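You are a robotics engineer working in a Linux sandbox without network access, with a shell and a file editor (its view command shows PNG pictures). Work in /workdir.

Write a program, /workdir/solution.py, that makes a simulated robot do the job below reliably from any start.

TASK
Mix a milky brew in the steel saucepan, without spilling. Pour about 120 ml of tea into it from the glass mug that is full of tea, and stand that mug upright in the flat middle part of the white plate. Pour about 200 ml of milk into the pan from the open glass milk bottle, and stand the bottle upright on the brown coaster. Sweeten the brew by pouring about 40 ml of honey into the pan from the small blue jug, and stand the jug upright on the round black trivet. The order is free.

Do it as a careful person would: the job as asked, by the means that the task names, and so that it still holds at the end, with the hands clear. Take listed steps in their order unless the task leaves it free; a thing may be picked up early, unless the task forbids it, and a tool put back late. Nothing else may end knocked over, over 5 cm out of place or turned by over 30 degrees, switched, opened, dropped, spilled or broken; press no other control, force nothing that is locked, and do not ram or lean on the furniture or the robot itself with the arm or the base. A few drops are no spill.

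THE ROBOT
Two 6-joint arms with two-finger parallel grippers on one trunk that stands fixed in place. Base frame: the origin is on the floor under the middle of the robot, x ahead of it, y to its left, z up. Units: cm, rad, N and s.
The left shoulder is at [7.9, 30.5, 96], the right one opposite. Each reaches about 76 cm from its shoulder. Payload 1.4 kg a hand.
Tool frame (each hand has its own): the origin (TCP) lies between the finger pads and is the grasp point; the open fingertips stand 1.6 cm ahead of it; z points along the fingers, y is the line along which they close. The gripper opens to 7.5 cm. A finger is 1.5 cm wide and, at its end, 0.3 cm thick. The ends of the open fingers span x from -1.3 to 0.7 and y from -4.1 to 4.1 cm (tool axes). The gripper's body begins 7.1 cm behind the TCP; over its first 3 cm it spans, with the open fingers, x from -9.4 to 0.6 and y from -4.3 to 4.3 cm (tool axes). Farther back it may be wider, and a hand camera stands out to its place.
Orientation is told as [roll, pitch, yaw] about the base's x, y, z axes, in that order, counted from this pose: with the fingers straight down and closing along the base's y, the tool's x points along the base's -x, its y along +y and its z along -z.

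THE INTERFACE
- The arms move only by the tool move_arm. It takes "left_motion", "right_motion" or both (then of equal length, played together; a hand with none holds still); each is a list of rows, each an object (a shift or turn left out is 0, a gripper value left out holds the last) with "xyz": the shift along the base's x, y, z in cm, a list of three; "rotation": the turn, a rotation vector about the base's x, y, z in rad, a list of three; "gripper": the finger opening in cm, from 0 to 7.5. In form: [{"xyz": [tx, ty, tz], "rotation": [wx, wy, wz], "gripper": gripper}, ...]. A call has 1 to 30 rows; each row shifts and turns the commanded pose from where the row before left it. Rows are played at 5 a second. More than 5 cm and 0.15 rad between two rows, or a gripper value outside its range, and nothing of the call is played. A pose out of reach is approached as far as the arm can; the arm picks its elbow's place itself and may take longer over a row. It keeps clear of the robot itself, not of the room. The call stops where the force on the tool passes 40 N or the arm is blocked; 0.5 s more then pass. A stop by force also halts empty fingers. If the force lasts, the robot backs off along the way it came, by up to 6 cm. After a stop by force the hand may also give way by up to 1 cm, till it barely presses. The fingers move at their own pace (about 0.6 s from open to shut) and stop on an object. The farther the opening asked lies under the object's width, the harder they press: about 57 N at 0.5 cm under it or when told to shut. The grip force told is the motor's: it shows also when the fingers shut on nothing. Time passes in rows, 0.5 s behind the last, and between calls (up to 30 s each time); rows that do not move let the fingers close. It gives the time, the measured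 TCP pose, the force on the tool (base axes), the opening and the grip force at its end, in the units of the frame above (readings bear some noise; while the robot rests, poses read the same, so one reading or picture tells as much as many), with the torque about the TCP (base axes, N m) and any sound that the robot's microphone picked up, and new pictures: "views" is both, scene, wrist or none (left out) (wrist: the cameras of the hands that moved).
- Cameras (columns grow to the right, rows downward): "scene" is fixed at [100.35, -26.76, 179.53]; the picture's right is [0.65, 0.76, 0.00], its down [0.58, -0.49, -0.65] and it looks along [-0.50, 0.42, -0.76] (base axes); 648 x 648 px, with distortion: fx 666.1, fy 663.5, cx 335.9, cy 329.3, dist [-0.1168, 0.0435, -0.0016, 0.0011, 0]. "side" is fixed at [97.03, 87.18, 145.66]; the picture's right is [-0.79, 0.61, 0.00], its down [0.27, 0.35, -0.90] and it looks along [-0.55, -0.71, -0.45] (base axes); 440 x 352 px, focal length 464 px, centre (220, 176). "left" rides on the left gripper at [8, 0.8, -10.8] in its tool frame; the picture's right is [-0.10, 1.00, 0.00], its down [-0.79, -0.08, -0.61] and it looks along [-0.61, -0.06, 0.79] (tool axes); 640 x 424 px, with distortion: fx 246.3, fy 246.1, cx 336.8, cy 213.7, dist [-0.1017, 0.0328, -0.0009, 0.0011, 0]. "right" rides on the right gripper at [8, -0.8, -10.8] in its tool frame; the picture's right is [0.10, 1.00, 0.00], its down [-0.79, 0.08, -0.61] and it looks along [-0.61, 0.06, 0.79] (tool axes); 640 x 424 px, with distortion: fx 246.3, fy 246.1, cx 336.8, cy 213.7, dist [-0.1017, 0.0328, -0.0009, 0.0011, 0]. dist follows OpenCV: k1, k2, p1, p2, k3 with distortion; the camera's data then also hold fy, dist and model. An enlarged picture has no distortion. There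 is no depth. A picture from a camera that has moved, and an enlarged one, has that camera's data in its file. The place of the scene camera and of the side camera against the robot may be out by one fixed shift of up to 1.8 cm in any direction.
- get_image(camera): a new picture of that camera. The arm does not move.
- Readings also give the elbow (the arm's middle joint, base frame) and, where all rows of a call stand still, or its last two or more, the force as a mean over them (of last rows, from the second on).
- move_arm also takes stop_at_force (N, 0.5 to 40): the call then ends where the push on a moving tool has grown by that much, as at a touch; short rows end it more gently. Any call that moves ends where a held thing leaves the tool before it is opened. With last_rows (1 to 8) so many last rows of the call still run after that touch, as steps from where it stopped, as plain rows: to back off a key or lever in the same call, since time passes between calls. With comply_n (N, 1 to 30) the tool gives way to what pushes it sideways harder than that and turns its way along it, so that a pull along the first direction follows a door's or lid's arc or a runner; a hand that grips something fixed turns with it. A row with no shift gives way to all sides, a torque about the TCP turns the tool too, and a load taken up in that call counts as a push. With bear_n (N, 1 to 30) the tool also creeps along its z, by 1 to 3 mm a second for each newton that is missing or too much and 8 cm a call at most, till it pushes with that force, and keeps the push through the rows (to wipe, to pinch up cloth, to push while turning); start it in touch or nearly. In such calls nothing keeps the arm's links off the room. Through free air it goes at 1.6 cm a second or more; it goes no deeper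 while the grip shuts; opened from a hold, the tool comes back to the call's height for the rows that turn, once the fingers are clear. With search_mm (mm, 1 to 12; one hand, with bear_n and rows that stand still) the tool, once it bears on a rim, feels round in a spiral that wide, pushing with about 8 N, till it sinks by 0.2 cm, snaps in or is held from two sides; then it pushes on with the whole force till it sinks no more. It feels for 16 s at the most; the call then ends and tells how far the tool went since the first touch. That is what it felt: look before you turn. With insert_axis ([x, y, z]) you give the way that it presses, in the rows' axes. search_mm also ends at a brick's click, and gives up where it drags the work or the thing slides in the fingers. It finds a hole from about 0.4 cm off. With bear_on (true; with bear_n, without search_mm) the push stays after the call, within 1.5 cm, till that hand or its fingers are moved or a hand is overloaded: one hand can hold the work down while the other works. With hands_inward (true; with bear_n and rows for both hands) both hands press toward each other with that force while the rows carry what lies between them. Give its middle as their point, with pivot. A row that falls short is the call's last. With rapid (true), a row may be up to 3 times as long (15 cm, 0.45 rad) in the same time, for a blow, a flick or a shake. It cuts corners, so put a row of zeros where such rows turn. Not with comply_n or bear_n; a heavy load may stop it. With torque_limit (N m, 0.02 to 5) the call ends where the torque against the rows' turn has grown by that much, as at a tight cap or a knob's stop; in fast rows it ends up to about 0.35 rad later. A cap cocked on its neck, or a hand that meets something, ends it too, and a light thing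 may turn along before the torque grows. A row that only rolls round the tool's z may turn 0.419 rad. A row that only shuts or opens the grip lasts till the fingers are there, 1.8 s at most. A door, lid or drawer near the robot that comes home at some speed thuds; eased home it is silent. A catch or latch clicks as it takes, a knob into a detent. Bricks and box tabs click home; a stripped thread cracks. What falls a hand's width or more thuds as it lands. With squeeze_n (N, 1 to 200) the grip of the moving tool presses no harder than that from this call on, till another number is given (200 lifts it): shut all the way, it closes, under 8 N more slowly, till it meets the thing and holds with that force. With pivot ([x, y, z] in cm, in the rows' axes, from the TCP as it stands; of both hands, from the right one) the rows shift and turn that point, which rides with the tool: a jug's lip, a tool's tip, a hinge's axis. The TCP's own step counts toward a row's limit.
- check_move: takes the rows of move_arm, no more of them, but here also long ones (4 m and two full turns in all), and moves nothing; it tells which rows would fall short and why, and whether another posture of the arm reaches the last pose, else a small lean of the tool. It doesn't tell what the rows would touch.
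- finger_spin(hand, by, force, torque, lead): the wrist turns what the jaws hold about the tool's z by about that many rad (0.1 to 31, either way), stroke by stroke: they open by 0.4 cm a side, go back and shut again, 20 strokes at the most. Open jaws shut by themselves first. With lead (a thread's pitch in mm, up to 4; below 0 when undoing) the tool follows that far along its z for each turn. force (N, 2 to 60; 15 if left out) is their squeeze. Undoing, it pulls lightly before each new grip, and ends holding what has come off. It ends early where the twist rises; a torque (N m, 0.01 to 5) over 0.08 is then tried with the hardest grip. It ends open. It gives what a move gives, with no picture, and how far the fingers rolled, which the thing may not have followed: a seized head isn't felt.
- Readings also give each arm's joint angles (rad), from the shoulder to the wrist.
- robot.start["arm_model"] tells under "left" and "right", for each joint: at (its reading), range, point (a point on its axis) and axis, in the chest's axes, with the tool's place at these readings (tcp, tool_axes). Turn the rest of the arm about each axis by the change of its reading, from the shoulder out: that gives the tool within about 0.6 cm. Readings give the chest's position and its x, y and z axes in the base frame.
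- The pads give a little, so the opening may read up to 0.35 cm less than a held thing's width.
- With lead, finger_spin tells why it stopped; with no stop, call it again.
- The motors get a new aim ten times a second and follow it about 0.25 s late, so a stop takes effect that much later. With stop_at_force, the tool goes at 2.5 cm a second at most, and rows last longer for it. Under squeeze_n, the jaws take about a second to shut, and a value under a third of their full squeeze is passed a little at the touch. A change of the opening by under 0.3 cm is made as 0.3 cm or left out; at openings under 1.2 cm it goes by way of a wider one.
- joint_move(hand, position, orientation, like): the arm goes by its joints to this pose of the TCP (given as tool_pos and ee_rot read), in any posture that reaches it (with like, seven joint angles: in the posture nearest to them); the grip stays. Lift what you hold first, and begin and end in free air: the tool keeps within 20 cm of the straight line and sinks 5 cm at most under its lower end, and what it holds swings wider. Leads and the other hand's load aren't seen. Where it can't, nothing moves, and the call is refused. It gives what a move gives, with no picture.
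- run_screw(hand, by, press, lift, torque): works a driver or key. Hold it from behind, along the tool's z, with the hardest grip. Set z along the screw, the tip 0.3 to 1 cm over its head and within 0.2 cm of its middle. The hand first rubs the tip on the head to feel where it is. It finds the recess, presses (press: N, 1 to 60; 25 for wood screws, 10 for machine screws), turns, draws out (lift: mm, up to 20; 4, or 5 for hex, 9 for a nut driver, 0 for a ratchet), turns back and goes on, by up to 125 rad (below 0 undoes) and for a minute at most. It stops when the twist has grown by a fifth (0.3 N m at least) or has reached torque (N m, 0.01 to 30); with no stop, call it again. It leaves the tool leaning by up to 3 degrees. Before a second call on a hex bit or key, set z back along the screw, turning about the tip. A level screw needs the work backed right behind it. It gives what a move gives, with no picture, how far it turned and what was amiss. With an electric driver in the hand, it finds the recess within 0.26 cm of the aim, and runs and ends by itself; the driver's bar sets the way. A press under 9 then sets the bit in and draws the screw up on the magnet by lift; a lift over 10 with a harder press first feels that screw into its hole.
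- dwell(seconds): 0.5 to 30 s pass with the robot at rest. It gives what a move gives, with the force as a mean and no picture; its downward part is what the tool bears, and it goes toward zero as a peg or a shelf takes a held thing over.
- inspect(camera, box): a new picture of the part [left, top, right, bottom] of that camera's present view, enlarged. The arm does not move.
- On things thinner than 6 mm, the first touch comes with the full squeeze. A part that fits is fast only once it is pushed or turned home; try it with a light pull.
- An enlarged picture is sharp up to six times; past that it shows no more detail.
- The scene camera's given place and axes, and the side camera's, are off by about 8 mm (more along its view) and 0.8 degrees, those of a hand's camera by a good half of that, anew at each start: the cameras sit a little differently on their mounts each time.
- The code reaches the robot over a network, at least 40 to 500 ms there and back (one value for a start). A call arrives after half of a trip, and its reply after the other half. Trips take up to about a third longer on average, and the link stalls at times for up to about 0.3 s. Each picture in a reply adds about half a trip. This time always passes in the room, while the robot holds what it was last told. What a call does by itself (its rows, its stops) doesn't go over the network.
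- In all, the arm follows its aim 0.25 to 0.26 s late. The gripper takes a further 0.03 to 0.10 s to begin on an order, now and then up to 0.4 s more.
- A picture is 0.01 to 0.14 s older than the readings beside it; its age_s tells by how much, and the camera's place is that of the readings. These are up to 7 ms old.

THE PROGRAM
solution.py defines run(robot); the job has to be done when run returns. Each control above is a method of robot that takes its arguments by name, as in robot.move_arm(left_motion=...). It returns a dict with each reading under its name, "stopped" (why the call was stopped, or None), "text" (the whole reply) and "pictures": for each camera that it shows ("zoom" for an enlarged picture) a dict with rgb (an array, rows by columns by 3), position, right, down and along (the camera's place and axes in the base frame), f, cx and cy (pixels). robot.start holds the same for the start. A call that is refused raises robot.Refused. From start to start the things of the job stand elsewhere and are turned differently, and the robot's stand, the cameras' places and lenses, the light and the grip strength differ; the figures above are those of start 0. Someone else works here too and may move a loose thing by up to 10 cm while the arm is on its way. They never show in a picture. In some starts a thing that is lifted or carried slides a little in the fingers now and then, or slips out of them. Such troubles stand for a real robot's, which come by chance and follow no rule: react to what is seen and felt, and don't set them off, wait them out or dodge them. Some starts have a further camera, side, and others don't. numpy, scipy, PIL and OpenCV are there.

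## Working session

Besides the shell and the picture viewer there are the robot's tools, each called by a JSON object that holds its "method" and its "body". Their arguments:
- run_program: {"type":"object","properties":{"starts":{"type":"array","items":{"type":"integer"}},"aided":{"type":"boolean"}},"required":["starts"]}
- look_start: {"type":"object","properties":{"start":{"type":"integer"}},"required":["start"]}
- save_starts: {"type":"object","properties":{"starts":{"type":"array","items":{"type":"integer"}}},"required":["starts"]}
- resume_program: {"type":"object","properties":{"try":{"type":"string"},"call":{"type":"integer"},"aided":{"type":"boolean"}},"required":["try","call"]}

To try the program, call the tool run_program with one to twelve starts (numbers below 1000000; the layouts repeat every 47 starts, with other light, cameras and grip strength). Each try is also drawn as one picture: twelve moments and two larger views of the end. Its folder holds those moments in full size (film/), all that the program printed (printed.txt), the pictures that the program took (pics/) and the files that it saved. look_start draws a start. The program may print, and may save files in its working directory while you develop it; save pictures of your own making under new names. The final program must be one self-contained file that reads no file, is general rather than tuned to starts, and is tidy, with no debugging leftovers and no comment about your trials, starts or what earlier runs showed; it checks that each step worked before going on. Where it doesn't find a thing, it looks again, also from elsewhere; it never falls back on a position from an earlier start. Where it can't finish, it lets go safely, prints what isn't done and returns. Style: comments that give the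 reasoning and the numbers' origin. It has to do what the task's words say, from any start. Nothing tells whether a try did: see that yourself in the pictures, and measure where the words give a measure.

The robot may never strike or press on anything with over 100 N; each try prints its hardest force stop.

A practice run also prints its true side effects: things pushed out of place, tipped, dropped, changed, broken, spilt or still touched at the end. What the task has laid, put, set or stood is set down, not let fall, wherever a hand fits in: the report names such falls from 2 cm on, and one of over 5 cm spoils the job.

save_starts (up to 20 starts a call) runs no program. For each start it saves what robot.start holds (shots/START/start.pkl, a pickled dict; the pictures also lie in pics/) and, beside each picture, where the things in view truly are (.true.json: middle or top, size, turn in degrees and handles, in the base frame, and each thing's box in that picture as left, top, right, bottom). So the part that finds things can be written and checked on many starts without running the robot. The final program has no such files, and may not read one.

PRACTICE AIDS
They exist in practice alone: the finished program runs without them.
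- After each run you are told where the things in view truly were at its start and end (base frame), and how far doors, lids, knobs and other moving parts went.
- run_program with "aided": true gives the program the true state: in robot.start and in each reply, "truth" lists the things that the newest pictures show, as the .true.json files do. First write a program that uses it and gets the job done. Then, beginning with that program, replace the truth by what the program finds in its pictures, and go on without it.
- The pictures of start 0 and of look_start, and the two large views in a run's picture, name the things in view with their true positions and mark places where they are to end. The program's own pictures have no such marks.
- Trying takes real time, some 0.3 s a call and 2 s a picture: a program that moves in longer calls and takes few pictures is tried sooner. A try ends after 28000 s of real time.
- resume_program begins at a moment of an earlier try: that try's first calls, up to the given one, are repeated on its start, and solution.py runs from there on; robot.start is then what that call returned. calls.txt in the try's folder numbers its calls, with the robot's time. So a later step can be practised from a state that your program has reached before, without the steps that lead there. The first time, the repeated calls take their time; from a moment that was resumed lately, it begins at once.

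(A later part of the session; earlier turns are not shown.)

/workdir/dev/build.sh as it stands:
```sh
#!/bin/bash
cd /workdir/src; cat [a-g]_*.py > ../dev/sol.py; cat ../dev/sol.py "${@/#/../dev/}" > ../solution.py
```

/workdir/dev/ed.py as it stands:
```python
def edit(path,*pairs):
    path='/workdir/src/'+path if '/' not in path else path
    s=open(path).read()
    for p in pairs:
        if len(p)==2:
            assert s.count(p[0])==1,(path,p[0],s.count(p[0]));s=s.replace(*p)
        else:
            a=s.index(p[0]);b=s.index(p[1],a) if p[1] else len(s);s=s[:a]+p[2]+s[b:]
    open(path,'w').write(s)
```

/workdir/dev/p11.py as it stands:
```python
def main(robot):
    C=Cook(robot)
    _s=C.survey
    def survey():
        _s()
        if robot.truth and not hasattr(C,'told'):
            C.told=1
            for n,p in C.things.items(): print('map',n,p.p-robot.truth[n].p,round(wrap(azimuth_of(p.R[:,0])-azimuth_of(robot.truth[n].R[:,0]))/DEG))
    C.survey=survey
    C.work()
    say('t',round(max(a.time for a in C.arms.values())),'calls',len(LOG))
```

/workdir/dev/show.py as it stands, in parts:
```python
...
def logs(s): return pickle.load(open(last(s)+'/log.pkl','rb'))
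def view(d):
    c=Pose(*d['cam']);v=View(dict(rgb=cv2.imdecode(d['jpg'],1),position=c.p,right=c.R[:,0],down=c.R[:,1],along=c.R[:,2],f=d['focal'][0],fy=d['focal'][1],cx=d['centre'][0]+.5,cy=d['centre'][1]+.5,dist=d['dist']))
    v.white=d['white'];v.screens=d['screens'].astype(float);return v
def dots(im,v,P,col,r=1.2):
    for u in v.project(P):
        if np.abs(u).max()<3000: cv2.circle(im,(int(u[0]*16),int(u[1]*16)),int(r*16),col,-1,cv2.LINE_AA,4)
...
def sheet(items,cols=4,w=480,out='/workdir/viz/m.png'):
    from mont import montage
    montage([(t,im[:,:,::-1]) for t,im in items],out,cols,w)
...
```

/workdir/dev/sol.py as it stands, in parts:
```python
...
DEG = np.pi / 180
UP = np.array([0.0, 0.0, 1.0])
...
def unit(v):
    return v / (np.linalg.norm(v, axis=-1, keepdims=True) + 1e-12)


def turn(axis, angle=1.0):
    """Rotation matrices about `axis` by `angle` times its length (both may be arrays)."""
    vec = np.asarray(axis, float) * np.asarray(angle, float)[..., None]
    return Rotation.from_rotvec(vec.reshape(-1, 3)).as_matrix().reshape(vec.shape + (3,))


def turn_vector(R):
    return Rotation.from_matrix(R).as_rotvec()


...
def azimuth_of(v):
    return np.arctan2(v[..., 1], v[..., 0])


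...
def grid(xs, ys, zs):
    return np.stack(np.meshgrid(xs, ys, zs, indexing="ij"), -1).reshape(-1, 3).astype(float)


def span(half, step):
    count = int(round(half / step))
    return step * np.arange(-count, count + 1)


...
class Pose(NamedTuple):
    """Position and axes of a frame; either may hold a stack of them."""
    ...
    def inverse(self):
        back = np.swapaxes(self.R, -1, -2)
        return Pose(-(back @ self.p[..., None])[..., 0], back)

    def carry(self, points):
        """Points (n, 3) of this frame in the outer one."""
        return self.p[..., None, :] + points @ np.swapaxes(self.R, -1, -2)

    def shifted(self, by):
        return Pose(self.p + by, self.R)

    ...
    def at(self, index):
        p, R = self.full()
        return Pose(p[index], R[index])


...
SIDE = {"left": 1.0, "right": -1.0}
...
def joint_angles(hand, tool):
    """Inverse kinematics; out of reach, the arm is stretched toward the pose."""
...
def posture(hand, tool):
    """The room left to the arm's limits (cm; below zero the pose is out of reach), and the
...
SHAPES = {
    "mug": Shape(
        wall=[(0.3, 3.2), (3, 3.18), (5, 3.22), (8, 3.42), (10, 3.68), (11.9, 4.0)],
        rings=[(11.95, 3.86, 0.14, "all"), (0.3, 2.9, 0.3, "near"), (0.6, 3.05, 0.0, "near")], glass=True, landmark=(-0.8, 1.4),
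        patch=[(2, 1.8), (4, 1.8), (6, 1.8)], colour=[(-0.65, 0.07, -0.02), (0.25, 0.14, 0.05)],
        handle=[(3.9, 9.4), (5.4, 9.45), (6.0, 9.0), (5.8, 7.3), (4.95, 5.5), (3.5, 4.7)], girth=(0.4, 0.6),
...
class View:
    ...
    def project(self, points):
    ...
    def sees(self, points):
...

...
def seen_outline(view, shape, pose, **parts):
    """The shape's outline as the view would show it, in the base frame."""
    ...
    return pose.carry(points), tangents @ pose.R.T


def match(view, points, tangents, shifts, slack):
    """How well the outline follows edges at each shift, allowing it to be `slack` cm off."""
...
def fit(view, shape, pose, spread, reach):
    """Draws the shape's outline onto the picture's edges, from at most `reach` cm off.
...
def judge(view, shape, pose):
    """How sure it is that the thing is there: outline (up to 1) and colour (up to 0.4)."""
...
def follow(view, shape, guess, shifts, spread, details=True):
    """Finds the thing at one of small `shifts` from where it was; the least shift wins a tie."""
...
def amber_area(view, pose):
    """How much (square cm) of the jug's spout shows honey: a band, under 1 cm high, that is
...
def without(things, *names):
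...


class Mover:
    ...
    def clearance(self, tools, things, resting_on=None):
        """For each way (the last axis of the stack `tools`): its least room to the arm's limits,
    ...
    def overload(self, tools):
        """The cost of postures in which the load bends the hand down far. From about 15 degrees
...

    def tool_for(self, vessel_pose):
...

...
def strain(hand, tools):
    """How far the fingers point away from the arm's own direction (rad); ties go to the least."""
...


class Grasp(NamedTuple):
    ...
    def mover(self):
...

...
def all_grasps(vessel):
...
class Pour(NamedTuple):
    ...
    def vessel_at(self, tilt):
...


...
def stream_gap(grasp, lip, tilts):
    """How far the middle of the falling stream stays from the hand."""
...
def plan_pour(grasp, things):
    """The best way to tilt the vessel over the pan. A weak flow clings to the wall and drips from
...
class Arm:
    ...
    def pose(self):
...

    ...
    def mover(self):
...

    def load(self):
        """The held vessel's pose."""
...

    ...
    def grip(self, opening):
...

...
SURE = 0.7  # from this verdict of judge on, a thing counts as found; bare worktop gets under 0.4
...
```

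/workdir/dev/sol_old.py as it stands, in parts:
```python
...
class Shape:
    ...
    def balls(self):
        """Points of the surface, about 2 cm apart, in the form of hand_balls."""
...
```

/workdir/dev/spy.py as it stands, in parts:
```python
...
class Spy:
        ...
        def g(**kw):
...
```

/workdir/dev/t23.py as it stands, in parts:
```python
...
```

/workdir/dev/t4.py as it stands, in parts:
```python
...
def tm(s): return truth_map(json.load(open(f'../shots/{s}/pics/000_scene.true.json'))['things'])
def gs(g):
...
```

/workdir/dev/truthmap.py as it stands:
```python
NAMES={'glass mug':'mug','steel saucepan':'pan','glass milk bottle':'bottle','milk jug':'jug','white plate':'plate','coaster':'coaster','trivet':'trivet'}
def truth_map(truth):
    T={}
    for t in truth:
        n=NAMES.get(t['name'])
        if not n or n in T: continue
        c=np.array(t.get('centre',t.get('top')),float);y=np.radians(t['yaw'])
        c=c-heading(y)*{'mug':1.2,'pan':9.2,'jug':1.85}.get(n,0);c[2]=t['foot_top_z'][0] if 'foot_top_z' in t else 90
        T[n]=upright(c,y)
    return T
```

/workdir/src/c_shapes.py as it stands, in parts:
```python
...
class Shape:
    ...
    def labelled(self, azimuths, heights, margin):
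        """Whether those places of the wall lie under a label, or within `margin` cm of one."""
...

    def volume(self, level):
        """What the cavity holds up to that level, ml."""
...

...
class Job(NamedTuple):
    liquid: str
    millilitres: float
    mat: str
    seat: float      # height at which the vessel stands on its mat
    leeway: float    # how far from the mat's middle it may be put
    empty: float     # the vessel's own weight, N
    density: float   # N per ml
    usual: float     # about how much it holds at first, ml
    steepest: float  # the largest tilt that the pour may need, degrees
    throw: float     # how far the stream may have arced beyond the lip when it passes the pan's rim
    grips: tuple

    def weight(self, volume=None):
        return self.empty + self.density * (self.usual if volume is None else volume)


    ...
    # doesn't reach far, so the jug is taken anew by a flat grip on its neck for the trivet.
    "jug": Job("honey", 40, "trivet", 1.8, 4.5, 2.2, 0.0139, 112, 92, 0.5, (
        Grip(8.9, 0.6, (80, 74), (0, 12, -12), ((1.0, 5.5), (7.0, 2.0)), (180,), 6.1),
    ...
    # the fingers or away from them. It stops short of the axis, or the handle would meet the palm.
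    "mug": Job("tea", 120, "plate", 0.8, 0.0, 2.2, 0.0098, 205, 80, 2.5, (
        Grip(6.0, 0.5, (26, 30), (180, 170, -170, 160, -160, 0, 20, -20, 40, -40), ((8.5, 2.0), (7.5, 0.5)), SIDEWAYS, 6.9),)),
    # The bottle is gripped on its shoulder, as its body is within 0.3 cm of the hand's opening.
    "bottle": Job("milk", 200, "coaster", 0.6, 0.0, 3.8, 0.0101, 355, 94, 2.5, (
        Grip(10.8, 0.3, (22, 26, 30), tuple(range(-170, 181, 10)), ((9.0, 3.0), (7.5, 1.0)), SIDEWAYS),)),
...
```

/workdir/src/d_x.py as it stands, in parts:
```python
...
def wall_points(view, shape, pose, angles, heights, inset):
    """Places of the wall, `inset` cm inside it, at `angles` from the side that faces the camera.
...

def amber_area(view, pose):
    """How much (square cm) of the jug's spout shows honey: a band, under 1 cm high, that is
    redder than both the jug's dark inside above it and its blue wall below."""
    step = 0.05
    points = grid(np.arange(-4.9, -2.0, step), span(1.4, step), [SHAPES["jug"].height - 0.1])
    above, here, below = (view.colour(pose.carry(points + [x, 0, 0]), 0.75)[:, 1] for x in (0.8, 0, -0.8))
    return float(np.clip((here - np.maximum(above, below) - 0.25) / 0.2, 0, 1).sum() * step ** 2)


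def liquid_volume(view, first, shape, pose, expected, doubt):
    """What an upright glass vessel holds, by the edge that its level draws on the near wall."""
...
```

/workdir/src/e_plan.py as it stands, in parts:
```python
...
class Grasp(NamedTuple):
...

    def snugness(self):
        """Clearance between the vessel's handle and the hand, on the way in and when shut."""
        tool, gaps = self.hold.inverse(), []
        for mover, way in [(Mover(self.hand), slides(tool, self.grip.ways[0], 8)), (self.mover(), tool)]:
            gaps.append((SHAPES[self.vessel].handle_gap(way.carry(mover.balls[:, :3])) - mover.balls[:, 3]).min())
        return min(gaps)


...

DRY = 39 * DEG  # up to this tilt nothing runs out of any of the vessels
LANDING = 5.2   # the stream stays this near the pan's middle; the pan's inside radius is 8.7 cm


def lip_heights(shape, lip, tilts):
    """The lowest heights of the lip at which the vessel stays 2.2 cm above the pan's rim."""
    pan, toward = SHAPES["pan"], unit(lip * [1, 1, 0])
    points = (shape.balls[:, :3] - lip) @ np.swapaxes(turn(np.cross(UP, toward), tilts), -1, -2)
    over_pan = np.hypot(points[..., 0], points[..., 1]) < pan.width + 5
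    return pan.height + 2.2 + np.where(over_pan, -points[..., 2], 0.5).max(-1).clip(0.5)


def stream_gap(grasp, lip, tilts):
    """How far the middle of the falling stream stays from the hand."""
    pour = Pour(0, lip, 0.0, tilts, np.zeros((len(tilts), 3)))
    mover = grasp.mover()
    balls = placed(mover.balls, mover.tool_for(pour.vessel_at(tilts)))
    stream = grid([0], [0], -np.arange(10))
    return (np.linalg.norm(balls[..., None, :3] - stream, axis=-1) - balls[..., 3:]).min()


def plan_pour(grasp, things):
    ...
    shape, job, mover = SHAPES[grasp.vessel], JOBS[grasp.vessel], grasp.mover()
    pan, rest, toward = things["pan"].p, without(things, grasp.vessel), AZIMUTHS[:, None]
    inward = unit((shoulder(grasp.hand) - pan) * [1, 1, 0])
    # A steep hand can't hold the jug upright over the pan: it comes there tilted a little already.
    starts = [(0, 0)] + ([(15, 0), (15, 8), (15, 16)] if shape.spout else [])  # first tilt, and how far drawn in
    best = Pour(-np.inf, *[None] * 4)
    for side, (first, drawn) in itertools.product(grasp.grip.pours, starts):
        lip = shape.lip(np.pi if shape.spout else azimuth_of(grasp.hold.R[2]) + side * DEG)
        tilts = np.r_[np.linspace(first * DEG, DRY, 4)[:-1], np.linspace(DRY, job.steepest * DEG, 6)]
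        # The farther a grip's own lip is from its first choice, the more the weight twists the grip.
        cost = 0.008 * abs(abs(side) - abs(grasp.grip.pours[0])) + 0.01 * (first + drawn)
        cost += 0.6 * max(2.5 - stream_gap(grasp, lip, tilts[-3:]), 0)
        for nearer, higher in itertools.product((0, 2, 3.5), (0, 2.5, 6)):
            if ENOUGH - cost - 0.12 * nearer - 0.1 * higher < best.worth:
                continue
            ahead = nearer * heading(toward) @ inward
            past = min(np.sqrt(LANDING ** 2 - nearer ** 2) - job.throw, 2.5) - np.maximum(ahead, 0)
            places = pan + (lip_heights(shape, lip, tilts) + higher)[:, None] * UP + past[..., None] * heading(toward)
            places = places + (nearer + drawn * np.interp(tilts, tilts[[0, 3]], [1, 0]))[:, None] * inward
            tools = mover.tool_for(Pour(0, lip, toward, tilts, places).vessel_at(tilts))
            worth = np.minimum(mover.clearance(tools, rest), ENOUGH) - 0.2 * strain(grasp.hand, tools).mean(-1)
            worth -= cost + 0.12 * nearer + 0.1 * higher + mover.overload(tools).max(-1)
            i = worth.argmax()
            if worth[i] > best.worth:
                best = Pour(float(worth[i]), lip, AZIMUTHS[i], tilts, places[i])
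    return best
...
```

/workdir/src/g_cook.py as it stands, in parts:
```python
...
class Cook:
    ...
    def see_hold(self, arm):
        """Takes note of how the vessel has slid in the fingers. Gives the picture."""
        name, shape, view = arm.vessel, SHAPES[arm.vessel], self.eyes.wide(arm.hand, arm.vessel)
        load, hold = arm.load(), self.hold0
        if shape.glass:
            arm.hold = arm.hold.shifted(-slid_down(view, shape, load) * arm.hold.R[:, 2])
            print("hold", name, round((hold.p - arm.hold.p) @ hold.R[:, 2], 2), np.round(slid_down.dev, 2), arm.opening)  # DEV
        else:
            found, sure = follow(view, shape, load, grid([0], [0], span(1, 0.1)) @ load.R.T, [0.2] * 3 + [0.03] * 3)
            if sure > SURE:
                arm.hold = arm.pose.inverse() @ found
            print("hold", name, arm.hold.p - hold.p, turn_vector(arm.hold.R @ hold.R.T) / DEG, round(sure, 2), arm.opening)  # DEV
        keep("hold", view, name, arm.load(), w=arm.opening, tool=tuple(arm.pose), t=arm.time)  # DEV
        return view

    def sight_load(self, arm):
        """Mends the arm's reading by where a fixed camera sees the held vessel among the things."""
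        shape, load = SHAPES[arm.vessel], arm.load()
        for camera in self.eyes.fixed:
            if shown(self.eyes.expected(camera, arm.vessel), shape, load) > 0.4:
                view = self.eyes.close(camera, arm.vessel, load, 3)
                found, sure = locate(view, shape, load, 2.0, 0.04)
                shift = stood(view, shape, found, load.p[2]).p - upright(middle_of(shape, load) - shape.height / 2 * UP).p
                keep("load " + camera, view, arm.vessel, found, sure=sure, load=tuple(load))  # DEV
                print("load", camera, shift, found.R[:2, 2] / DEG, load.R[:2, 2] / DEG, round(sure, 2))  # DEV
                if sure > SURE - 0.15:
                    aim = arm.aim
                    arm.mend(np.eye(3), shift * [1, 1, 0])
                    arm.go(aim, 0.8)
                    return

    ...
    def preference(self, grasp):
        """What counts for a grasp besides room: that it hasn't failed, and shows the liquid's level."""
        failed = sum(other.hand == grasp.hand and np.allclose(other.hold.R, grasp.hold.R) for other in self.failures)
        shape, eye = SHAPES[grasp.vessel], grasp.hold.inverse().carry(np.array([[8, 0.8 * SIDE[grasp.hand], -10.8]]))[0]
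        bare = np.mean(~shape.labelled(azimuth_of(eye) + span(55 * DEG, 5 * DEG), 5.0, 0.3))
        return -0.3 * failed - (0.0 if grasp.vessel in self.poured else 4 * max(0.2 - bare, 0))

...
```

```bash
cd /workdir/dev; export OMP_NUM_THREADS=1 OPENBLAS_NUM_THREADS=1 PYTHONPATH=/workdir/dev
python3 /tmp/e.py; ./build.sh spy.py p11.py; python3 t23.py "[1,8]" & python3 t23.py "[18,42]"; wait
```

```text
Traceback (most recent call last):
Traceback (most recent call last):
  File "/workdir/dev/t23.py", line 1, in <module>
    from t4 import *
  File "/workdir/dev/t23.py", line 1, in <module>
    from t4 import *
  File "/workdir/dev/t4.py", line 1, in <module>
    from sol import *
  File "/workdir/dev/t4.py", line 1, in <module>
    from sol import *
  File "/workdir/dev/sol.py", line 7, in <module>
    import cv2
  File "/workdir/dev/sol.py", line 7, in <module>
    import cv2
ModuleNotFoundError: No module named 'cv2'
ModuleNotFoundError: No module named 'cv2'
```

```bash
cd /workdir/dev; export OMP_NUM_THREADS=1 OPENBLAS_NUM_THREADS=1; python3 t23.py "[1,8]" & python3 t23.py "[18,42]"; wait
```

```text
1 jug [38.7 -9.3] -98 pan [57.   5.2] take any 2.1 l55/-30 steep -5.0 pour 0.4 l74/12 both -5.0 end 2.2 -> -0.6 l55/-30 False
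18 jug [45.6 19.6] -103 pan [62.  20.2] take any 2.2 r18/-160 steep -2.9 pour 0.4 l74/12 both -2.9 end 1.4 -> -0.6 r18/-160 False
8 jug [ 38.3 -11.2] 70 pan [57.  -4.8] take any 2.2 r70/30 steep 2.1 pour 0.4 r74/-12 both 0.4 end 2.1 -> -0.1 r74/-12 True
42 jug [41.3  6.3] -84 pan [57.   5.2] take any 2.1 l70/-30 steep 2.1 pour 0.4 l74/12 both 0.4 end 2.1 -> -0.1 l74/12 True
```

```bash
cd /workdir/dev; export OMP_NUM_THREADS=1 OPENBLAS_NUM_THREADS=1; cat > t24.py <<'E'
from t4 import *
for s in (1,18,0):
  T=tm(s);G=[g for g in all_grasps('jug') if g.grip.pours]
  P=[plan_pour(g,T) for g in G];i=np.argmax([p.worth for p in P]);g,p=G[i],P[i];m=g.mover()
  tools=m.tool_for(p.vessel_at(p.tilts));print(s,gs(g),p.worth,p.toward/DEG,p.tilts/DEG,p.places-T['pan'].p)
  print(posture(g.hand,tools)[0],[float(m.clearance(tools.at([k]),without(T,'jug'))) for k in range(9)]);print(joint_angles(g.hand,tools));print(strain(g.hand,tools),m.overload(tools),stream_gap(g,p.lip,p.tilts[-3:]))
E
python3 t24.py | head -50
```

```text
1 l74/12 0.3837301589917894 -170.0 [38.  38.3 38.7 39.  49.6 60.2 70.8 81.4 92. ] [[-2.8  1.6 18.1]
 [-2.8  1.6 18.1]
 [-2.8  1.6 18. ]
 [-2.8  1.6 18. ]
 [-2.8  1.6 16.6]
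 [-2.8  1.6 14.9]
 [-2.8  1.6 13.2]
 [-2.8  1.6 11.8]
 [-2.8  1.6 11.4]]
[ 1.3  1.6  1.8  2.   9.  16.1 17.1 11.7  2.2] [1.3362492157701134, 1.5508770793242164, 1.7659704645779186, 1.981521419368324, 2.3, 2.3, 2.3, 2.3, 1.1]
[[-0.5  0.7  0.6  1.  -0.5 -0.3]
 [-0.5  0.7  0.6  1.  -0.5 -0.3]
 [-0.5  0.7  0.7  0.9 -0.5 -0.3]
 [-0.5  0.7  0.7  0.9 -0.5 -0.3]
 [-0.6  0.5  1.2  0.4 -0.6 -0.2]
 [-0.6  0.4  1.6 -0.  -0.7 -0. ]
 [-0.6  0.4  1.8 -0.5 -0.8  0.1]
 [-0.7  0.5  2.  -1.  -0.8  0.3]
 [-0.7  0.6  2.  -1.4 -0.7  0.5]]
[0.5 0.5 0.5 0.5 0.5 0.5 0.5 0.5 0.6] [0. 0. 0. 0. 0. 0. 0. 0. 0.] 3.144794285322577
18 l74/12 0.40038891125070664 -150.0 [27.  31.  35.  39.  49.6 60.2 70.8 81.4 92. ] [[-11.2   2.1  19.3]
 [ -8.5   1.6  18.9]
 [ -5.9   1.2  18.5]
 [ -3.3   0.7  18. ]
 [ -3.3   0.7  16.6]
 [ -3.3   0.7  14.9]
 [ -3.3   0.7  13.2]
 [ -3.3   0.7  11.8]
 [ -3.3   0.7  11.4]]
[ 2.9  2.3  1.7  1.2  8.  15.  15.2 11.5  1.7] [2.3, 2.3, 1.736965954450369, 1.1544872017504453, 2.3, 2.3, 2.3, 2.3, 1.2000000000000002]
[[-0.2  0.5  0.8  1.2 -0.4 -0.4]
 [-0.3  0.6  0.7  1.1 -0.5 -0.4]
 [-0.3  0.7  0.7  1.1 -0.5 -0.3]
 [-0.3  0.7  0.6  1.  -0.6 -0.3]
 [-0.3  0.5  1.2  0.5 -0.7 -0.2]
 [-0.4  0.4  1.5  0.  -0.8 -0.1]
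 [-0.4  0.4  1.8 -0.5 -0.8  0.1]
 [-0.4  0.5  1.9 -1.  -0.9  0.4]
 [-0.4  0.6  2.  -1.5 -0.8  0.6]]
[0.6 0.6 0.6 0.6 0.6 0.6 0.6 0.6 0.6] [0. 0. 0. 0. 0. 0. 0. 0. 0.] 3.144794285322577
0 l80/12 1.4474277602265255 -140.0 [38.  38.3 38.7 39.  49.6 60.2 70.8 81.4 92. ] [[-3.5  0.3 18.1]
 [-3.5  0.3 18.1]
 [-3.5  0.3 18. ]
 [-3.5  0.3 18. ]
 [-3.5  0.3 16.6]
 [-3.5  0.3 14.9]
 [-3.5  0.3 13.2]
 [-3.5  0.3 11.8]
 [-3.5  0.3 11.4]]
[ 2.3  2.5  2.7  2.9  9.3 14.4 12.1 10.9  2.7] [2.3, 2.3, 2.3, 2.3, 2.3, 2.3, 2.3, 2.3, 2.3]
```

```bash
cd /workdir/dev; export OMP_NUM_THREADS=1 OPENBLAS_NUM_THREADS=1
python3 - <<'E'
from ed import edit
edit('e_plan.py',
("itertools.product((15, 27, 38), (0, 8))","itertools.product((15, 30, 45), (0, 8))"),
("DRY = 39 * DEG  # up to this tilt nothing runs out of any of the vessels\nLANDING = 5.2   #","LANDING = 5.2  #"),
("np.r_[np.linspace(first * DEG, DRY, 4)[:-1], np.linspace(DRY, job.steepest * DEG, 6)]","np.r_[np.linspace(first, job.dry, 4)[:-1], np.linspace(job.dry, job.steepest, 6)] * DEG"),
("for nearer, higher in itertools.product((0, 2, 3.5), (0, 2.5, 6)):","for nearer, higher in itertools.product((0, 2, 3.5), (0, 1.2, 2.5, 6)):"),
)
edit('c_shapes.py',
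("    steepest: float  # the largest","    dry: float       # up to this tilt nothing runs out of it, degrees\n    steepest: float  # the largest"),
("0.0139, 112, 92,","0.0139, 112, 50, 92,"),("0.0098, 205, 80,","0.0098, 205, 39, 80,"),("0.0101, 355, 94,","0.0101, 355, 39, 94,"))
E
./build.sh spy.py p11.py; python3 t23.py "[1,8]" & python3 t23.py "[18,42]"; wait; grep -n "amber\|top jug" ../runs/025_start{6,10,0}/out.txt | cut -d: -f3- | tr '\n' ';'
```

```text
1 jug [38.7 -9.3] -98 pan [57.   5.2] take any 2.1 l55/-30 steep -5.0 pour 1.3 l80/12 both -5.0 end 2.2 -> 0.3 l55/-30 False
18 jug [45.6 19.6] -103 pan [62.  20.2] take any 2.2 r18/-160 steep -2.9 pour 1.3 l80/12 both -2.9 end 1.4 -> 0.0 l55/-30 False
8 jug [ 38.3 -11.2] 70 pan [57.  -4.8] take any 2.2 r70/30 steep 2.1 pour 1.3 r80/-12 both 1.3 end 2.1 -> 0.9 r80/-12 True
42 jug [41.3  6.3] -84 pan [57.   5.2] take any 2.1 l70/-30 steep 2.1 pour 1.3 l80/12 both 0.9 end 2.1 -> 0.4 l80/-12 True
amber 57 56.9 0.07;amber 59 57.5 0.01;amber 61 60.1 0.03;amber 63 62.6 0.03;amber 65 64.1 0.05;amber 67 67.2 0.05;amber 69 68.1 0.04;amber 71 70.2 0.05;amber 73 73.6 0.05;amber 75 75.7 0.42;top jug 93.3 read 94.5;amber 57 53.8 0.0;amber 59 58.5 0.22;amber 61 60.6 0.22;amber 63 62.5 0.21;amber 65 64.7 0.18;amber 67 66.8 0.19;amber 69 68.9 0.19;amber 71 70.8 0.18;amber 73 72.9 0.18;amber 75 75.3 0.17;amber 77 77.5 0.15;amber 79 80.3 0.17;top jug 98.0 read 100.1;amber 57 57.0 0.04;amber 59 58.4 0.16;amber 61 60.6 0.09;amber 63 62.4 0.05;amber 65 64.2 0.04;amber 67 66.6 0.02;amber 69 68.5 0.15;amber 71 70.8 0.5;top jug 88.9 read 91.0;
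```

```bash
cd /workdir/dev; export OMP_NUM_THREADS=1 OPENBLAS_NUM_THREADS=1; cat > zj.py <<'E'
from show import *
# crops of the jug's mouth in the hold pictures during the honey pour
items=[]
for s in sys.argv[1].split(','):
    L,V=logs(s);D=[d for d in V if d['tag']=='hold' and d['name']=='jug' and Pose(*d['pose']).R[2,2]<np.cos(50*DEG)]
    sel=np.unique(np.linspace(0,len(D)-1,int(sys.argv[2])).round().astype(int))
    for i in sel:
        d=D[i];v=view(d);p=Pose(*d['pose']);c=v.project(p.carry(np.array([[-1.5,0,9.9]])))[0].astype(int)
        im=v.rgb[:,:,::-1].copy()
        if len(sys.argv)>3: dots(im,v,p.carry(grid([-4.9,-2],[-1.4,1.4],[9.87])),(0,255,0),1)
        im=cv2.getRectSubPix(im,(200,200),(float(c[0]),float(c[1])))[::-1,::-1]
        items.append((f"{s} {np.degrees(np.arccos(p.R[2,2])):.0f} {amber_area(v,p):.2f}",im))
sheet(items,int(sys.argv[2]),230)
E
python3 zj.py 025_start0,025_start6,025_start10,025_start4 7 x; grep -h "hold jug" ../runs/025_start10/out.txt | head -22
```

```text
hold jug [-0.06  0.14 -0.02] [ 0.18  0.13 -0.18] 1.15 6.1
hold jug [-0.04  0.11 -0.04] [ 0.26  0.27 -0.27] 1.13 6.1
hold jug [-0.03  0.11 -0.05] [ 0.29  0.4  -0.25] 1.15 6.1
hold jug [-0.04  0.05  0.02] [ 0.33  0.3  -0.51] 1.04 6.1
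hold jug [ 0.02 -0.03 -0.  ] [ 0.62  0.34 -0.74] 0.87 6.0
hold jug [-0.02 -0.04  0.01] [ 0.61  0.07 -0.43] 0.93 6.0
hold jug [-0.03 -0.03  0.01] [ 0.59  0.01 -0.33] 0.92 6.0
hold jug [-0.01 -0.03  0.05] [ 0.71  0.04 -0.74] 0.94 6.0
hold jug [0.42 0.01 0.14] [-0.78  2.82 -1.14] 0.82 5.98
hold jug [0.42 0.01 0.14] [-0.78  2.82 -1.14] 0.67 6.0
hold jug [0.42 0.01 0.14] [-0.78  2.82 -1.14] 0.6 5.98
hold jug [0.42 0.01 0.14] [-0.78  2.82 -1.14] 0.61 5.98
hold jug [0.42 0.01 0.14] [-0.78  2.82 -1.14] 0.6 5.98
hold jug [0.42 0.01 0.14] [-0.78  2.82 -1.14] 0.6 5.98
hold jug [0.42 0.01 0.14] [-0.78  2.82 -1.14] 0.64 5.98
hold jug [0.42 0.01 0.14] [-0.78  2.82 -1.14] 0.66 5.98
hold jug [0.42 0.01 0.14] [-0.78  2.82 -1.14] 0.69 5.98
hold jug [0.42 0.01 0.14] [-0.78  2.82 -1.14] 0.5 5.98
hold jug [0.42 0.01 0.14] [-0.78  2.82 -1.14] 0.55 5.98
hold jug [0.42 0.01 0.14] [-0.78  2.82 -1.14] 0.52 5.98
hold jug [0.42 0.01 0.14] [-0.78  2.82 -1.14] 0.08 5.98
hold jug [0.42 0.01 0.14] [-0.78  2.82 -1.14] 0.18 5.98
```

View /workdir/viz/m.png

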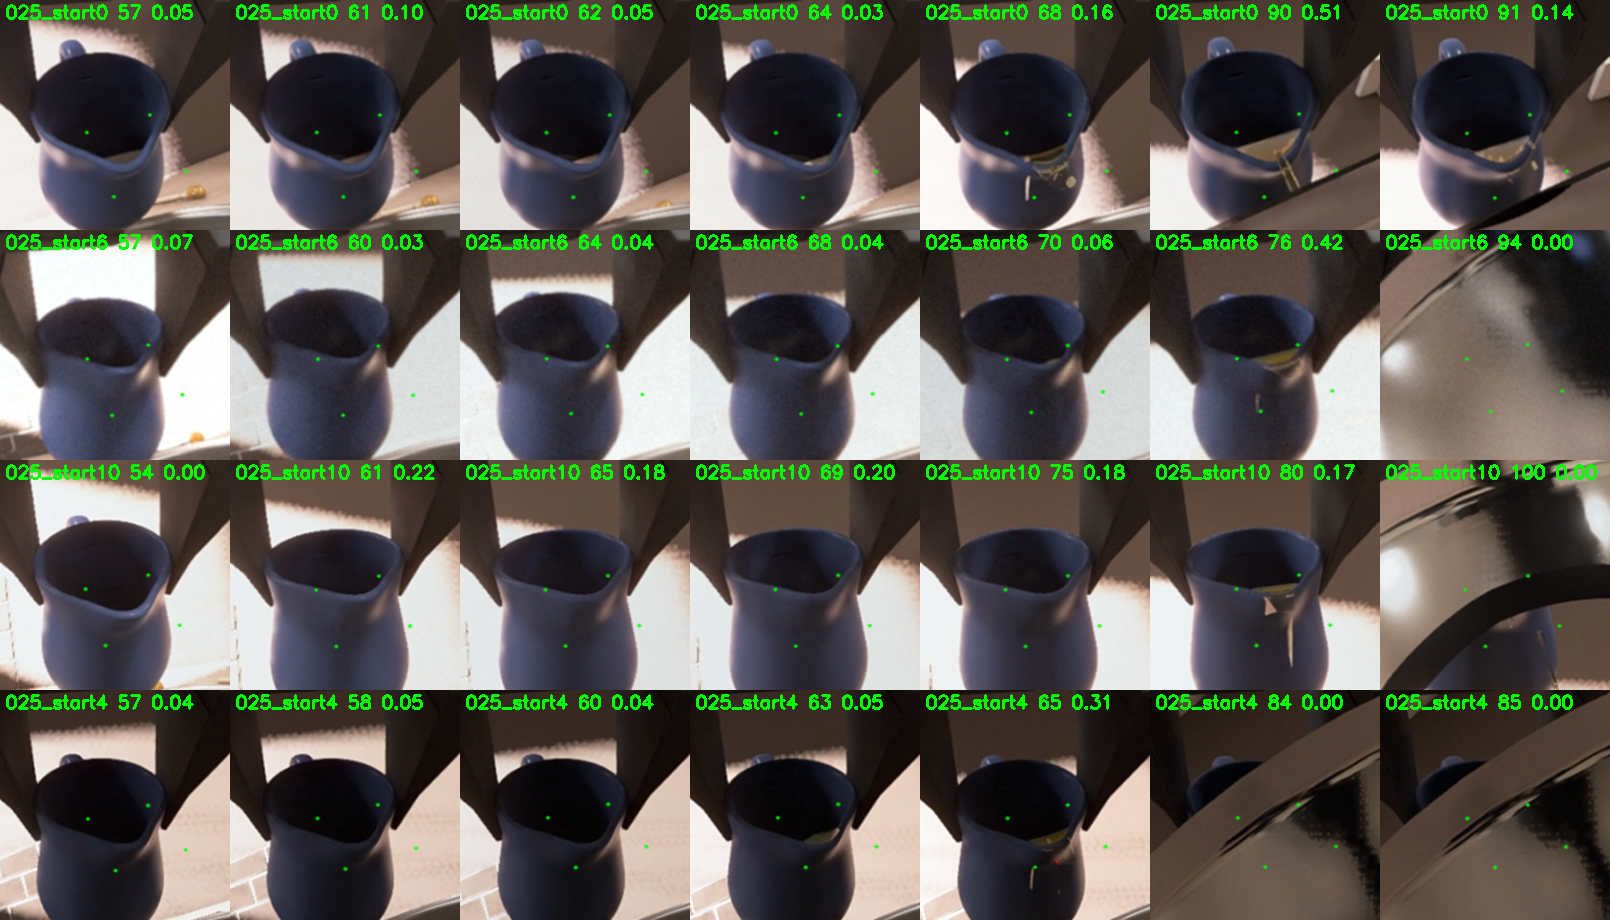

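```bash
cd /workdir/dev; export OMP_NUM_THREADS=1 OPENBLAS_NUM_THREADS=1; cat th.py; cat > t25.py <<'E'
from show import *
import spy_names
E
cat > t25.py <<'E'
from show import *
for s in sys.argv[1].split(','):
    L,V=logs(s);out=[]
    for d in V:
        if d['tag']=='hold' and d['name']=='jug':
            p=Pose(*d['pose']);t=[t for t in L[d['call']-1][2].get('truth') or [] if t['name']=='milk jug']
            est=np.degrees(np.arccos(p.R[2,2]))
            if t and est>30: out.append(f"{est:.0f}:{t[0]['tilt']-est:+.0f}")
    print(s,' '.join(out))
E
python3 t25.py 024_start2,024_start6,025_start0,025_start4,025_start6,025_start8,025_start10; grep -h "shut" ../runs/025_start{0,4,6,8,10}/out.txt | grep jug | tr '\n' ';'
```

```text
from show import *
exec(open('truthmap.py').read())
def raw(L,call,n):
    for t in L[call-1][2].get('truth') or []:
        if NAMES.get(t['name'])==n: return t
if __name__=='__main__':
  for r in sys.argv[1].split(','):
    L,V=logs(r);n=sys.argv[2];print(r);h0=None;lw=None
    for i,d in enumerate(V):
        if d['name']==n and d['tag']=='hold':
            t=raw(L,d['call'],n);p=Pose(*d['pose']);tool=Pose(*d['tool'])
            if t is None: continue
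            if h0 is None: h0=tool.inverse()@p
            q=tool@h0;c=q.carry(np.array([[{'mug':1.2,'jug':1.85}.get(n,0),0,SHAPES[n].height/2]]))[0]
            fwd=np.cross(tool.R[:,1],q.R[:,2]);B=np.c_[fwd,tool.R[:,1],q.R[:,2]]
            print(' ',i,'#',d['call'],'w',d['w'],'true-first (fwd,side,up)',(np.array(t['centre'])-c)@B,'est up',round((p.p-q.p)@q.R[:,2],2),'tilt',t['tilt'],round(np.arccos(min(1,p.R[2,2]))/DEG),'yaw',round(t['yaw']-azimuth_of(p.R[:,0])/DEG))
024_start2 58:-2 59:-1 61:-1 63:-1 65:-1 67:-1 86:-1 86:-1
024_start6 
025_start0 57:-2 58:-2 61:-3 62:-2 64:-2 67:-3 68:-2 71:-3 90:-2 91:-3
025_start4 57:-2 58:-1 60:-0 63:+0 65:+0 84:+1 85:+0
025_start6 57:-14 57:-12 60:-12 63:-12 64:-11 67:-11 68:-10 70:-9 74:-10 76:-10 94:-9 94:-9
025_start8 55:+2 58:+2 60:+2 62:+2 65:+1 84:+0 85:+0
025_start10 54:-5 59:-16 61:-16 62:-15 65:-16 67:-16 69:-16 71:-16 73:-16 75:-16 77:-15 80:-16 99:-15 100:-16
shut jug 5.96;shut jug 6.08;shut jug 6.1;shut jug 6.02;shut jug 6.1;shut jug 6.11;shut jug 6.0;shut jug 6.13;shut jug 5.97;shut jug 6.1;shut jug 6.1;shut jug 6.0;shut jug 6.08;
```

```bash
cd /workdir/dev; export OMP_NUM_THREADS=1 OPENBLAS_NUM_THREADS=1
python3 - <<'E'
from ed import edit
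edit('d_x.py',
('def amber_area(','''def swung(view, shape, tool, hold):
    """The hold of a vessel that may have swung about the line between the pads, and slid."""
    shifts, tried = grid(span(0.8, 0.1), [0], span(0.8, 0.1)) @ tool.R.T, []
    for angle in span(24 * DEG, 2 * DEG):
        guess = tool @ Pose(np.zeros(3), turn([0, 1, 0], angle)) @ hold
        points, tangents = seen_outline(view, shape, guess)
        seen = view.sees(points)
        if seen.any():
            scores = match(view, points[seen], tangents[seen], shifts, 0.08) - 0.04 * np.linalg.norm(shifts, axis=1)
            tried.append((scores.max() - 0.1 * abs(angle), guess.shifted(shifts[scores.argmax()])))
    if not tried:
        return hold
    found, _ = fit(view, shape, max(tried, key=lambda pair: pair[0])[1], [0.2] * 3 + [0.03] * 3, 0.3)
    swung.dev = judge(view, shape, found), judge(view, shape, tool @ hold)  # DEV
    return tool.inverse() @ found if judge(view, shape, found) > max(judge(view, shape, tool @ hold), 0.6) else hold


def amber_area('''))
E
./build.sh spy.py p11.py
cat > t25.py <<'E'
from show import *
import time
for s in sys.argv[1].split(','):
    L,V=logs(s);out=[];hold=None;t0=time.time()
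    for d in V:
        if d['tag']=='home': hold=None
        if d['tag']=='hold' and d['name']=='jug':
            p=Pose(*d['pose']);t=[t for t in L[d['call']-1][2].get('truth') or [] if t['name']=='milk jug'];tool=Pose(*d['tool']);v=view(d)
            hold=swung(v,SHAPES['jug'],tool,hold or tool.inverse()@p);p=tool@hold
            est=np.degrees(np.arccos(p.R[2,2]))
            if t: out.append(f"{est:.0f}:{t[0]['tilt']-est:+.0f}({swung.dev[0]:.2f})"+(f"a{amber_area(v,p):.2f}" if est>50 else ''))
    print(s,' '.join(out),round(time.time()-t0))
E
python3 t25.py 024_start2,025_start0,025_start4 & python3 t25.py 025_start6,025_start8,025_start10; wait
```

```text
024_start2 1:-1(0.91) 1:-1(0.94) 15:-1(0.96) 58:-2(1.00)a0.00 59:-1(0.99)a0.00 61:-1(0.99)a0.00 63:-1(0.99)a0.00 65:-1(0.95)a0.23 67:-1(0.88)a0.54 86:-1(0.52)a0.82 86:-1(0.53)a0.59 15:-0(0.96) 0:+1(0.90) 1:-0(1.14) 1:-0(1.14) 2:+3(1.17) 2
025_start0 0:-0(0.83) 12:-1(0.86) 13:-2(0.86) 14:-1(0.85) 57:-2(0.88)a0.05 58:-2(0.86)a0.16 61:-3(0.85)a0.10 62:-2(0.86)a0.05 64:-2(0.87)a0.03 66:-2(0.81)a0.02 68:-2(0.78)a0.16 70:-2(0.78)a0.50 95:-7(0.66)a0.56 97:-9(0.72)a0.22 14:-1(0.87) 0:+2(0.83) 1:-1(1.03) 1:-0(1.05) 1:-0(1.05) 13:-1(1.09) 3
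025_start4 1:-1(1.13) 1:+1(1.21) 1:+1(1.20) 1:+3(1.14) 1:+3(1.16) 1:+0(1.02) 13:-1(0.97) 13:-1(0.97) 17:-1(1.06) 55:-0(1.11)a0.05 57:+0(1.10)a0.04 60:+0(1.12)a0.03 62:+1(1.13)a0.05 64:+1(1.09)a0.30 79:+6(0.61)a0.00 79:+6(0.00)a0.00 17:-1(1.10) 2:+2(1.05) 0:+1(1.02) 2:-1(1.04) 2:-1(1.04) 2:+1(0.87) 3
025_start6 1:-1(1.12) 1:-0(1.18) 2:-1(1.17) 0:+2(1.05) 1:-1(0.85) 12:+0(0.88) 12:+0(0.89) 16:-3(0.96) 45:-2(1.08) 47:-2(1.09) 50:-2(1.11)a0.15 53:-2(1.15)a0.12 55:-2(1.16)a0.11 57:-1(1.14)a0.11 59:-1(1.15)a0.10 62:-1(1.11)a0.08 65:-1(1.03)a0.10 67:-1(1.06)a0.49 86:-1(0.00)a0.00 86:-1(0.00)a0.00 9:-1(1.09) 4:+1(0.98) 1:-1(1.08) 2:-1(1.12) 2:-1(1.12) 14:-3(1.18) 4
025_start8 0:-0(1.03) 1:+0(1.02) 1:+0(1.02) 15:+3(1.06) 55:+2(1.11)a0.00 58:+2(1.10)a0.00 60:+2(1.08)a0.00 62:+2(1.04)a0.13 65:+1(1.03)a0.50 84:+0(0.76)a0.85 85:+0(0.80)a0.45 15:+2(1.06) 0:+2(1.04) 2:-2(1.01) 1:-1(1.05) 1:-1(1.05) 2:+0(1.04) 2
025_start10 2:-2(1.16) 3:-2(1.13) 3:-2(1.13) 0:+5(1.04) 1:-1(0.89) 12:-1(0.92) 12:-1(0.93) 13:+1(0.94) 49:+0(1.12) 42:+1(1.16) 44:+1(1.16) 46:+1(1.17) 48:+1(1.14) 51:+0(1.15)a0.10 53:-0(1.16)a0.10 55:-0(1.15)a0.10 57:-0(1.18)a0.11 60:-1(0.98)a0.13 62:+0(1.06)a0.04 65:-1(1.06)a0.17 84:-0(0.35)a0.00 85:-1(0.51)a0.00 3:-1(1.09) 16:-1(0.98) 2:-2(1.06) 3:-2(1.09) 3:-2(1.09) 3:+1(1.09) 4
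```

```bash
cd /workdir/dev; export OMP_NUM_THREADS=1 OPENBLAS_NUM_THREADS=1
python3 - <<'E'
from ed import edit
edit('d_x.py',("max(judge(view, shape, tool @ hold), 0.6)","max(judge(view, shape, tool @ hold), 0.75)"))
edit('e_plan.py',
('def lip_heights(','def stream_gap(','''def lip_heights(grasp, lip, tilts):
    """The lowest heights of the lip at which the vessel and the camera stay 2.2 cm above the pan's rim."""
    pan, toward = SHAPES["pan"], unit(lip * [1, 1, 0])
    points = np.vstack([SHAPES[grasp.vessel].balls[:, :3], grasp.eye()]) - lip
    points = points @ np.swapaxes(turn(np.cross(UP, toward), tilts), -1, -2)
    over_pan = np.hypot(points[..., 0], points[..., 1]) < pan.width + 5
    return pan.height + 2.2 + np.where(over_pan, -points[..., 2], 0.5).max(-1).clip(0.5)


'''),
("lip_heights(shape, lip, tilts) + higher","lip_heights(grasp, lip, tilts) + higher"),
('''    def snugness(self):''','''    def eye(self):
        """The hand's camera in the vessel's frame."""
        return self.hold.inverse().carry(np.array([[8, 0.8 * SIDE[self.hand], -10.8]]))[0]

    def snugness(self):'''))
edit('c_shapes.py',("112, 50, 92,","112, 50, 97,"))
edit('g_cook.py',
('''        shape, eye = SHAPES[grasp.vessel], grasp.hold.inverse().carry(np.array([[8, 0.8 * SIDE[grasp.hand], -10.8]]))[0]
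        bare = np.mean(~shape.labelled(azimuth_of(eye) + span''','''        bare = np.mean(~SHAPES[grasp.vessel].labelled(azimuth_of(grasp.eye()) + span'''),
('''            found, sure = follow(view, shape, load, grid([0], [0], span(1, 0.1)) @ load.R.T, [0.2] * 3 + [0.03] * 3)
            if sure > SURE:
                arm.hold = arm.pose.inverse() @ found
            print("hold", name, arm.hold.p - hold.p, turn_vector(arm.hold.R @ hold.R.T) / DEG, round(sure, 2), arm.opening)  # DEV
''','''            arm.hold = swung(view, shape, arm.pose, arm.hold)
            print("hold", name, arm.hold.p - hold.p, turn_vector(arm.hold.R @ hold.R.T) / DEG, np.round(swung.dev, 2), arm.opening)  # DEV
        arm.centre = arm.hold.carry(shape.centre[None])[0]
'''))
E
./build.sh spy.py p11.py; python3 t23.py "[1,8]" & python3 t23.py "[18,0]"; wait
cat > zg.py <<'E'
from show import *
items=[];name=sys.argv[2]
for s in sys.argv[1].split(','):
    L,V=logs(s)
    for d in [d for d in V if d['tag']=='gauge' and d['name']==name]:
        v=view(d);p=Pose(*d['pose']);S=SHAPES[name];vol=liquid_volume(v,None,S,p,d['expected'],d['doubt'])
        im=v.rgb[:,:,::-1].copy()
        if vol:
            z=np.interp(vol,S.volume(np.arange(1,15,.02)),np.arange(1,15,.02));dots(im,v,wall_points(v,S,p,span(60*DEG,15*DEG),np.array([[z]]),.25)[0][0],(0,255,0),.8)
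        c=v.project(p.carry(np.array([[0,0,6.5 if name=='bottle' else 5]])))[0]
        items.append((f"{s[2:3]}/{s.split('t')[-1]} {d['expected']:.0f}>{vol or 0:.0f}",cv2.getRectSubPix(im,(220,240),(float(c[0]),float(c[1])))[::-1,::-1]))
sheet(items,int(sys.argv[3]),int(sys.argv[4]))
E
python3 zg.py 024_start2,025_start0,025_start4,025_start6,025_start8,025_start10 mug 7 260
```

```text
18 jug [45.6 19.6] -103 pan [62.  20.2] take any 2.2 r18/-160 steep -2.9 pour 1.7 l80/-0 both -2.9 end 1.4 -> 0.0 r18/-160 False
1 jug [38.7 -9.3] -98 pan [57.   5.2] take any 2.1 l55/-30 steep -5.0 pour 1.7 l74/-12 both -5.0 end 2.2 -> 0.3 l55/-30 False
0 jug [39.5 21.2] 63 pan [57.  25.2] take any 2.2 r18/-0 steep 2.0 pour 1.7 l74/-12 both 1.7 end 2.2 -> 1.3 l74/12 True
8 jug [ 38.3 -11.2] 70 pan [57.  -4.8] take any 2.2 r70/30 steep 2.1 pour 1.7 r74/12 both 1.7 end 2.1 -> 1.3 r74/12 True
```

View /workdir/viz/m.png

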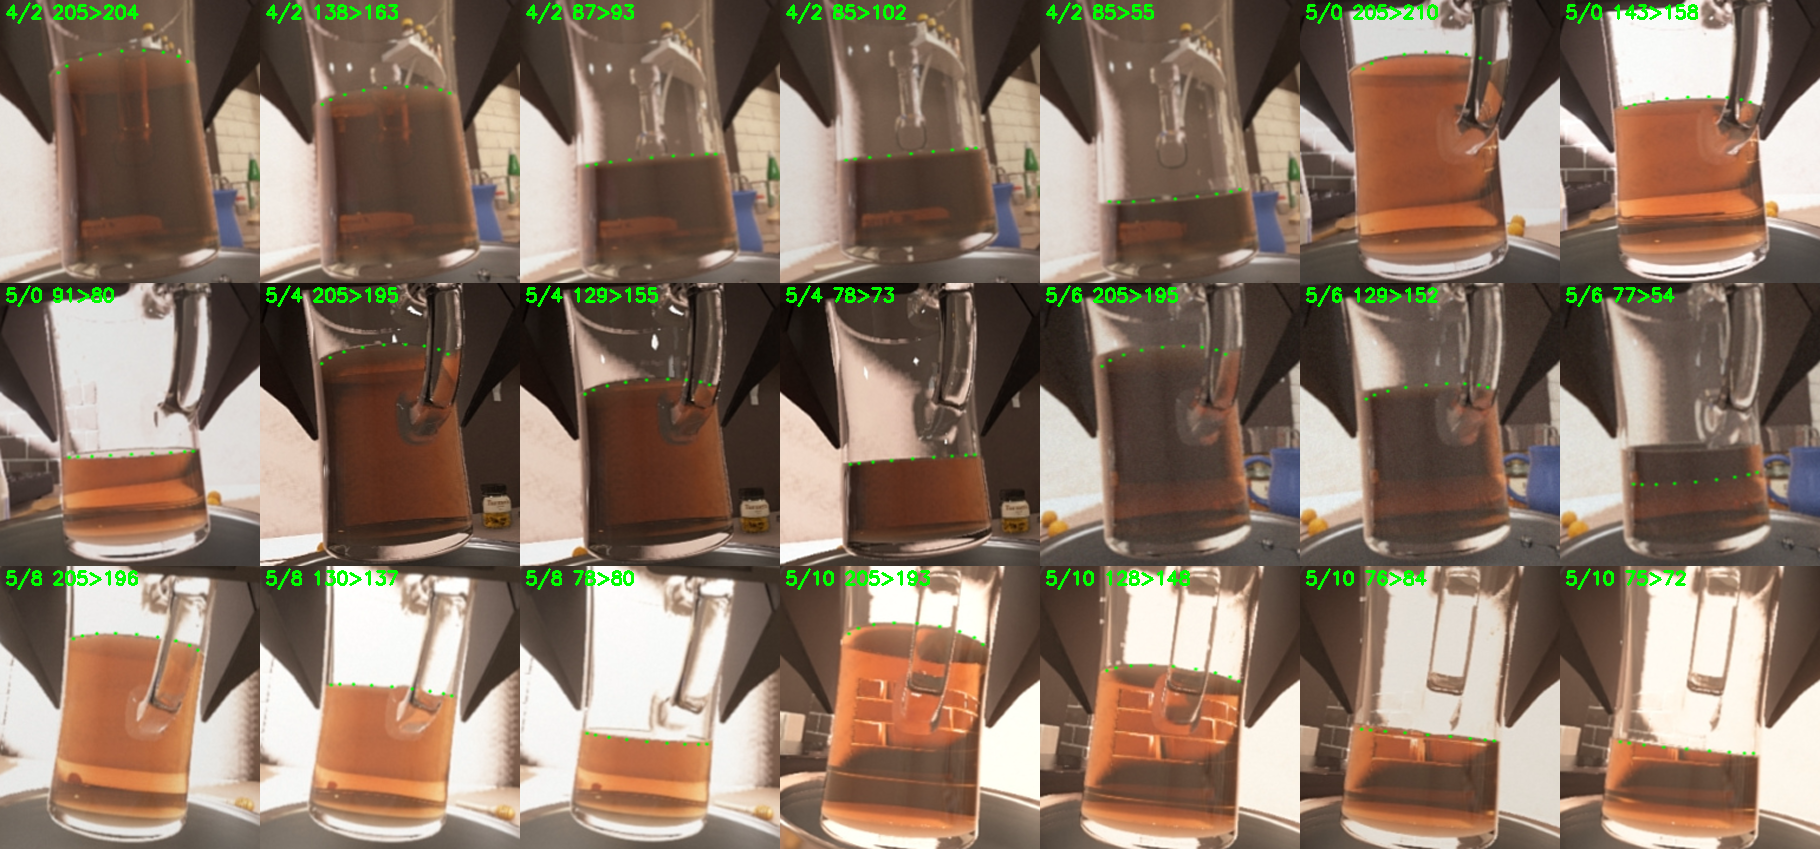

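```bash
cd /workdir/dev; export OMP_NUM_THREADS=1 OPENBLAS_NUM_THREADS=1; python3 zg.py 024_start2,024_start6,025_start0,025_start4,025_start6,025_start8,025_start10 bottle 7 260
```

```text
(no output)
```

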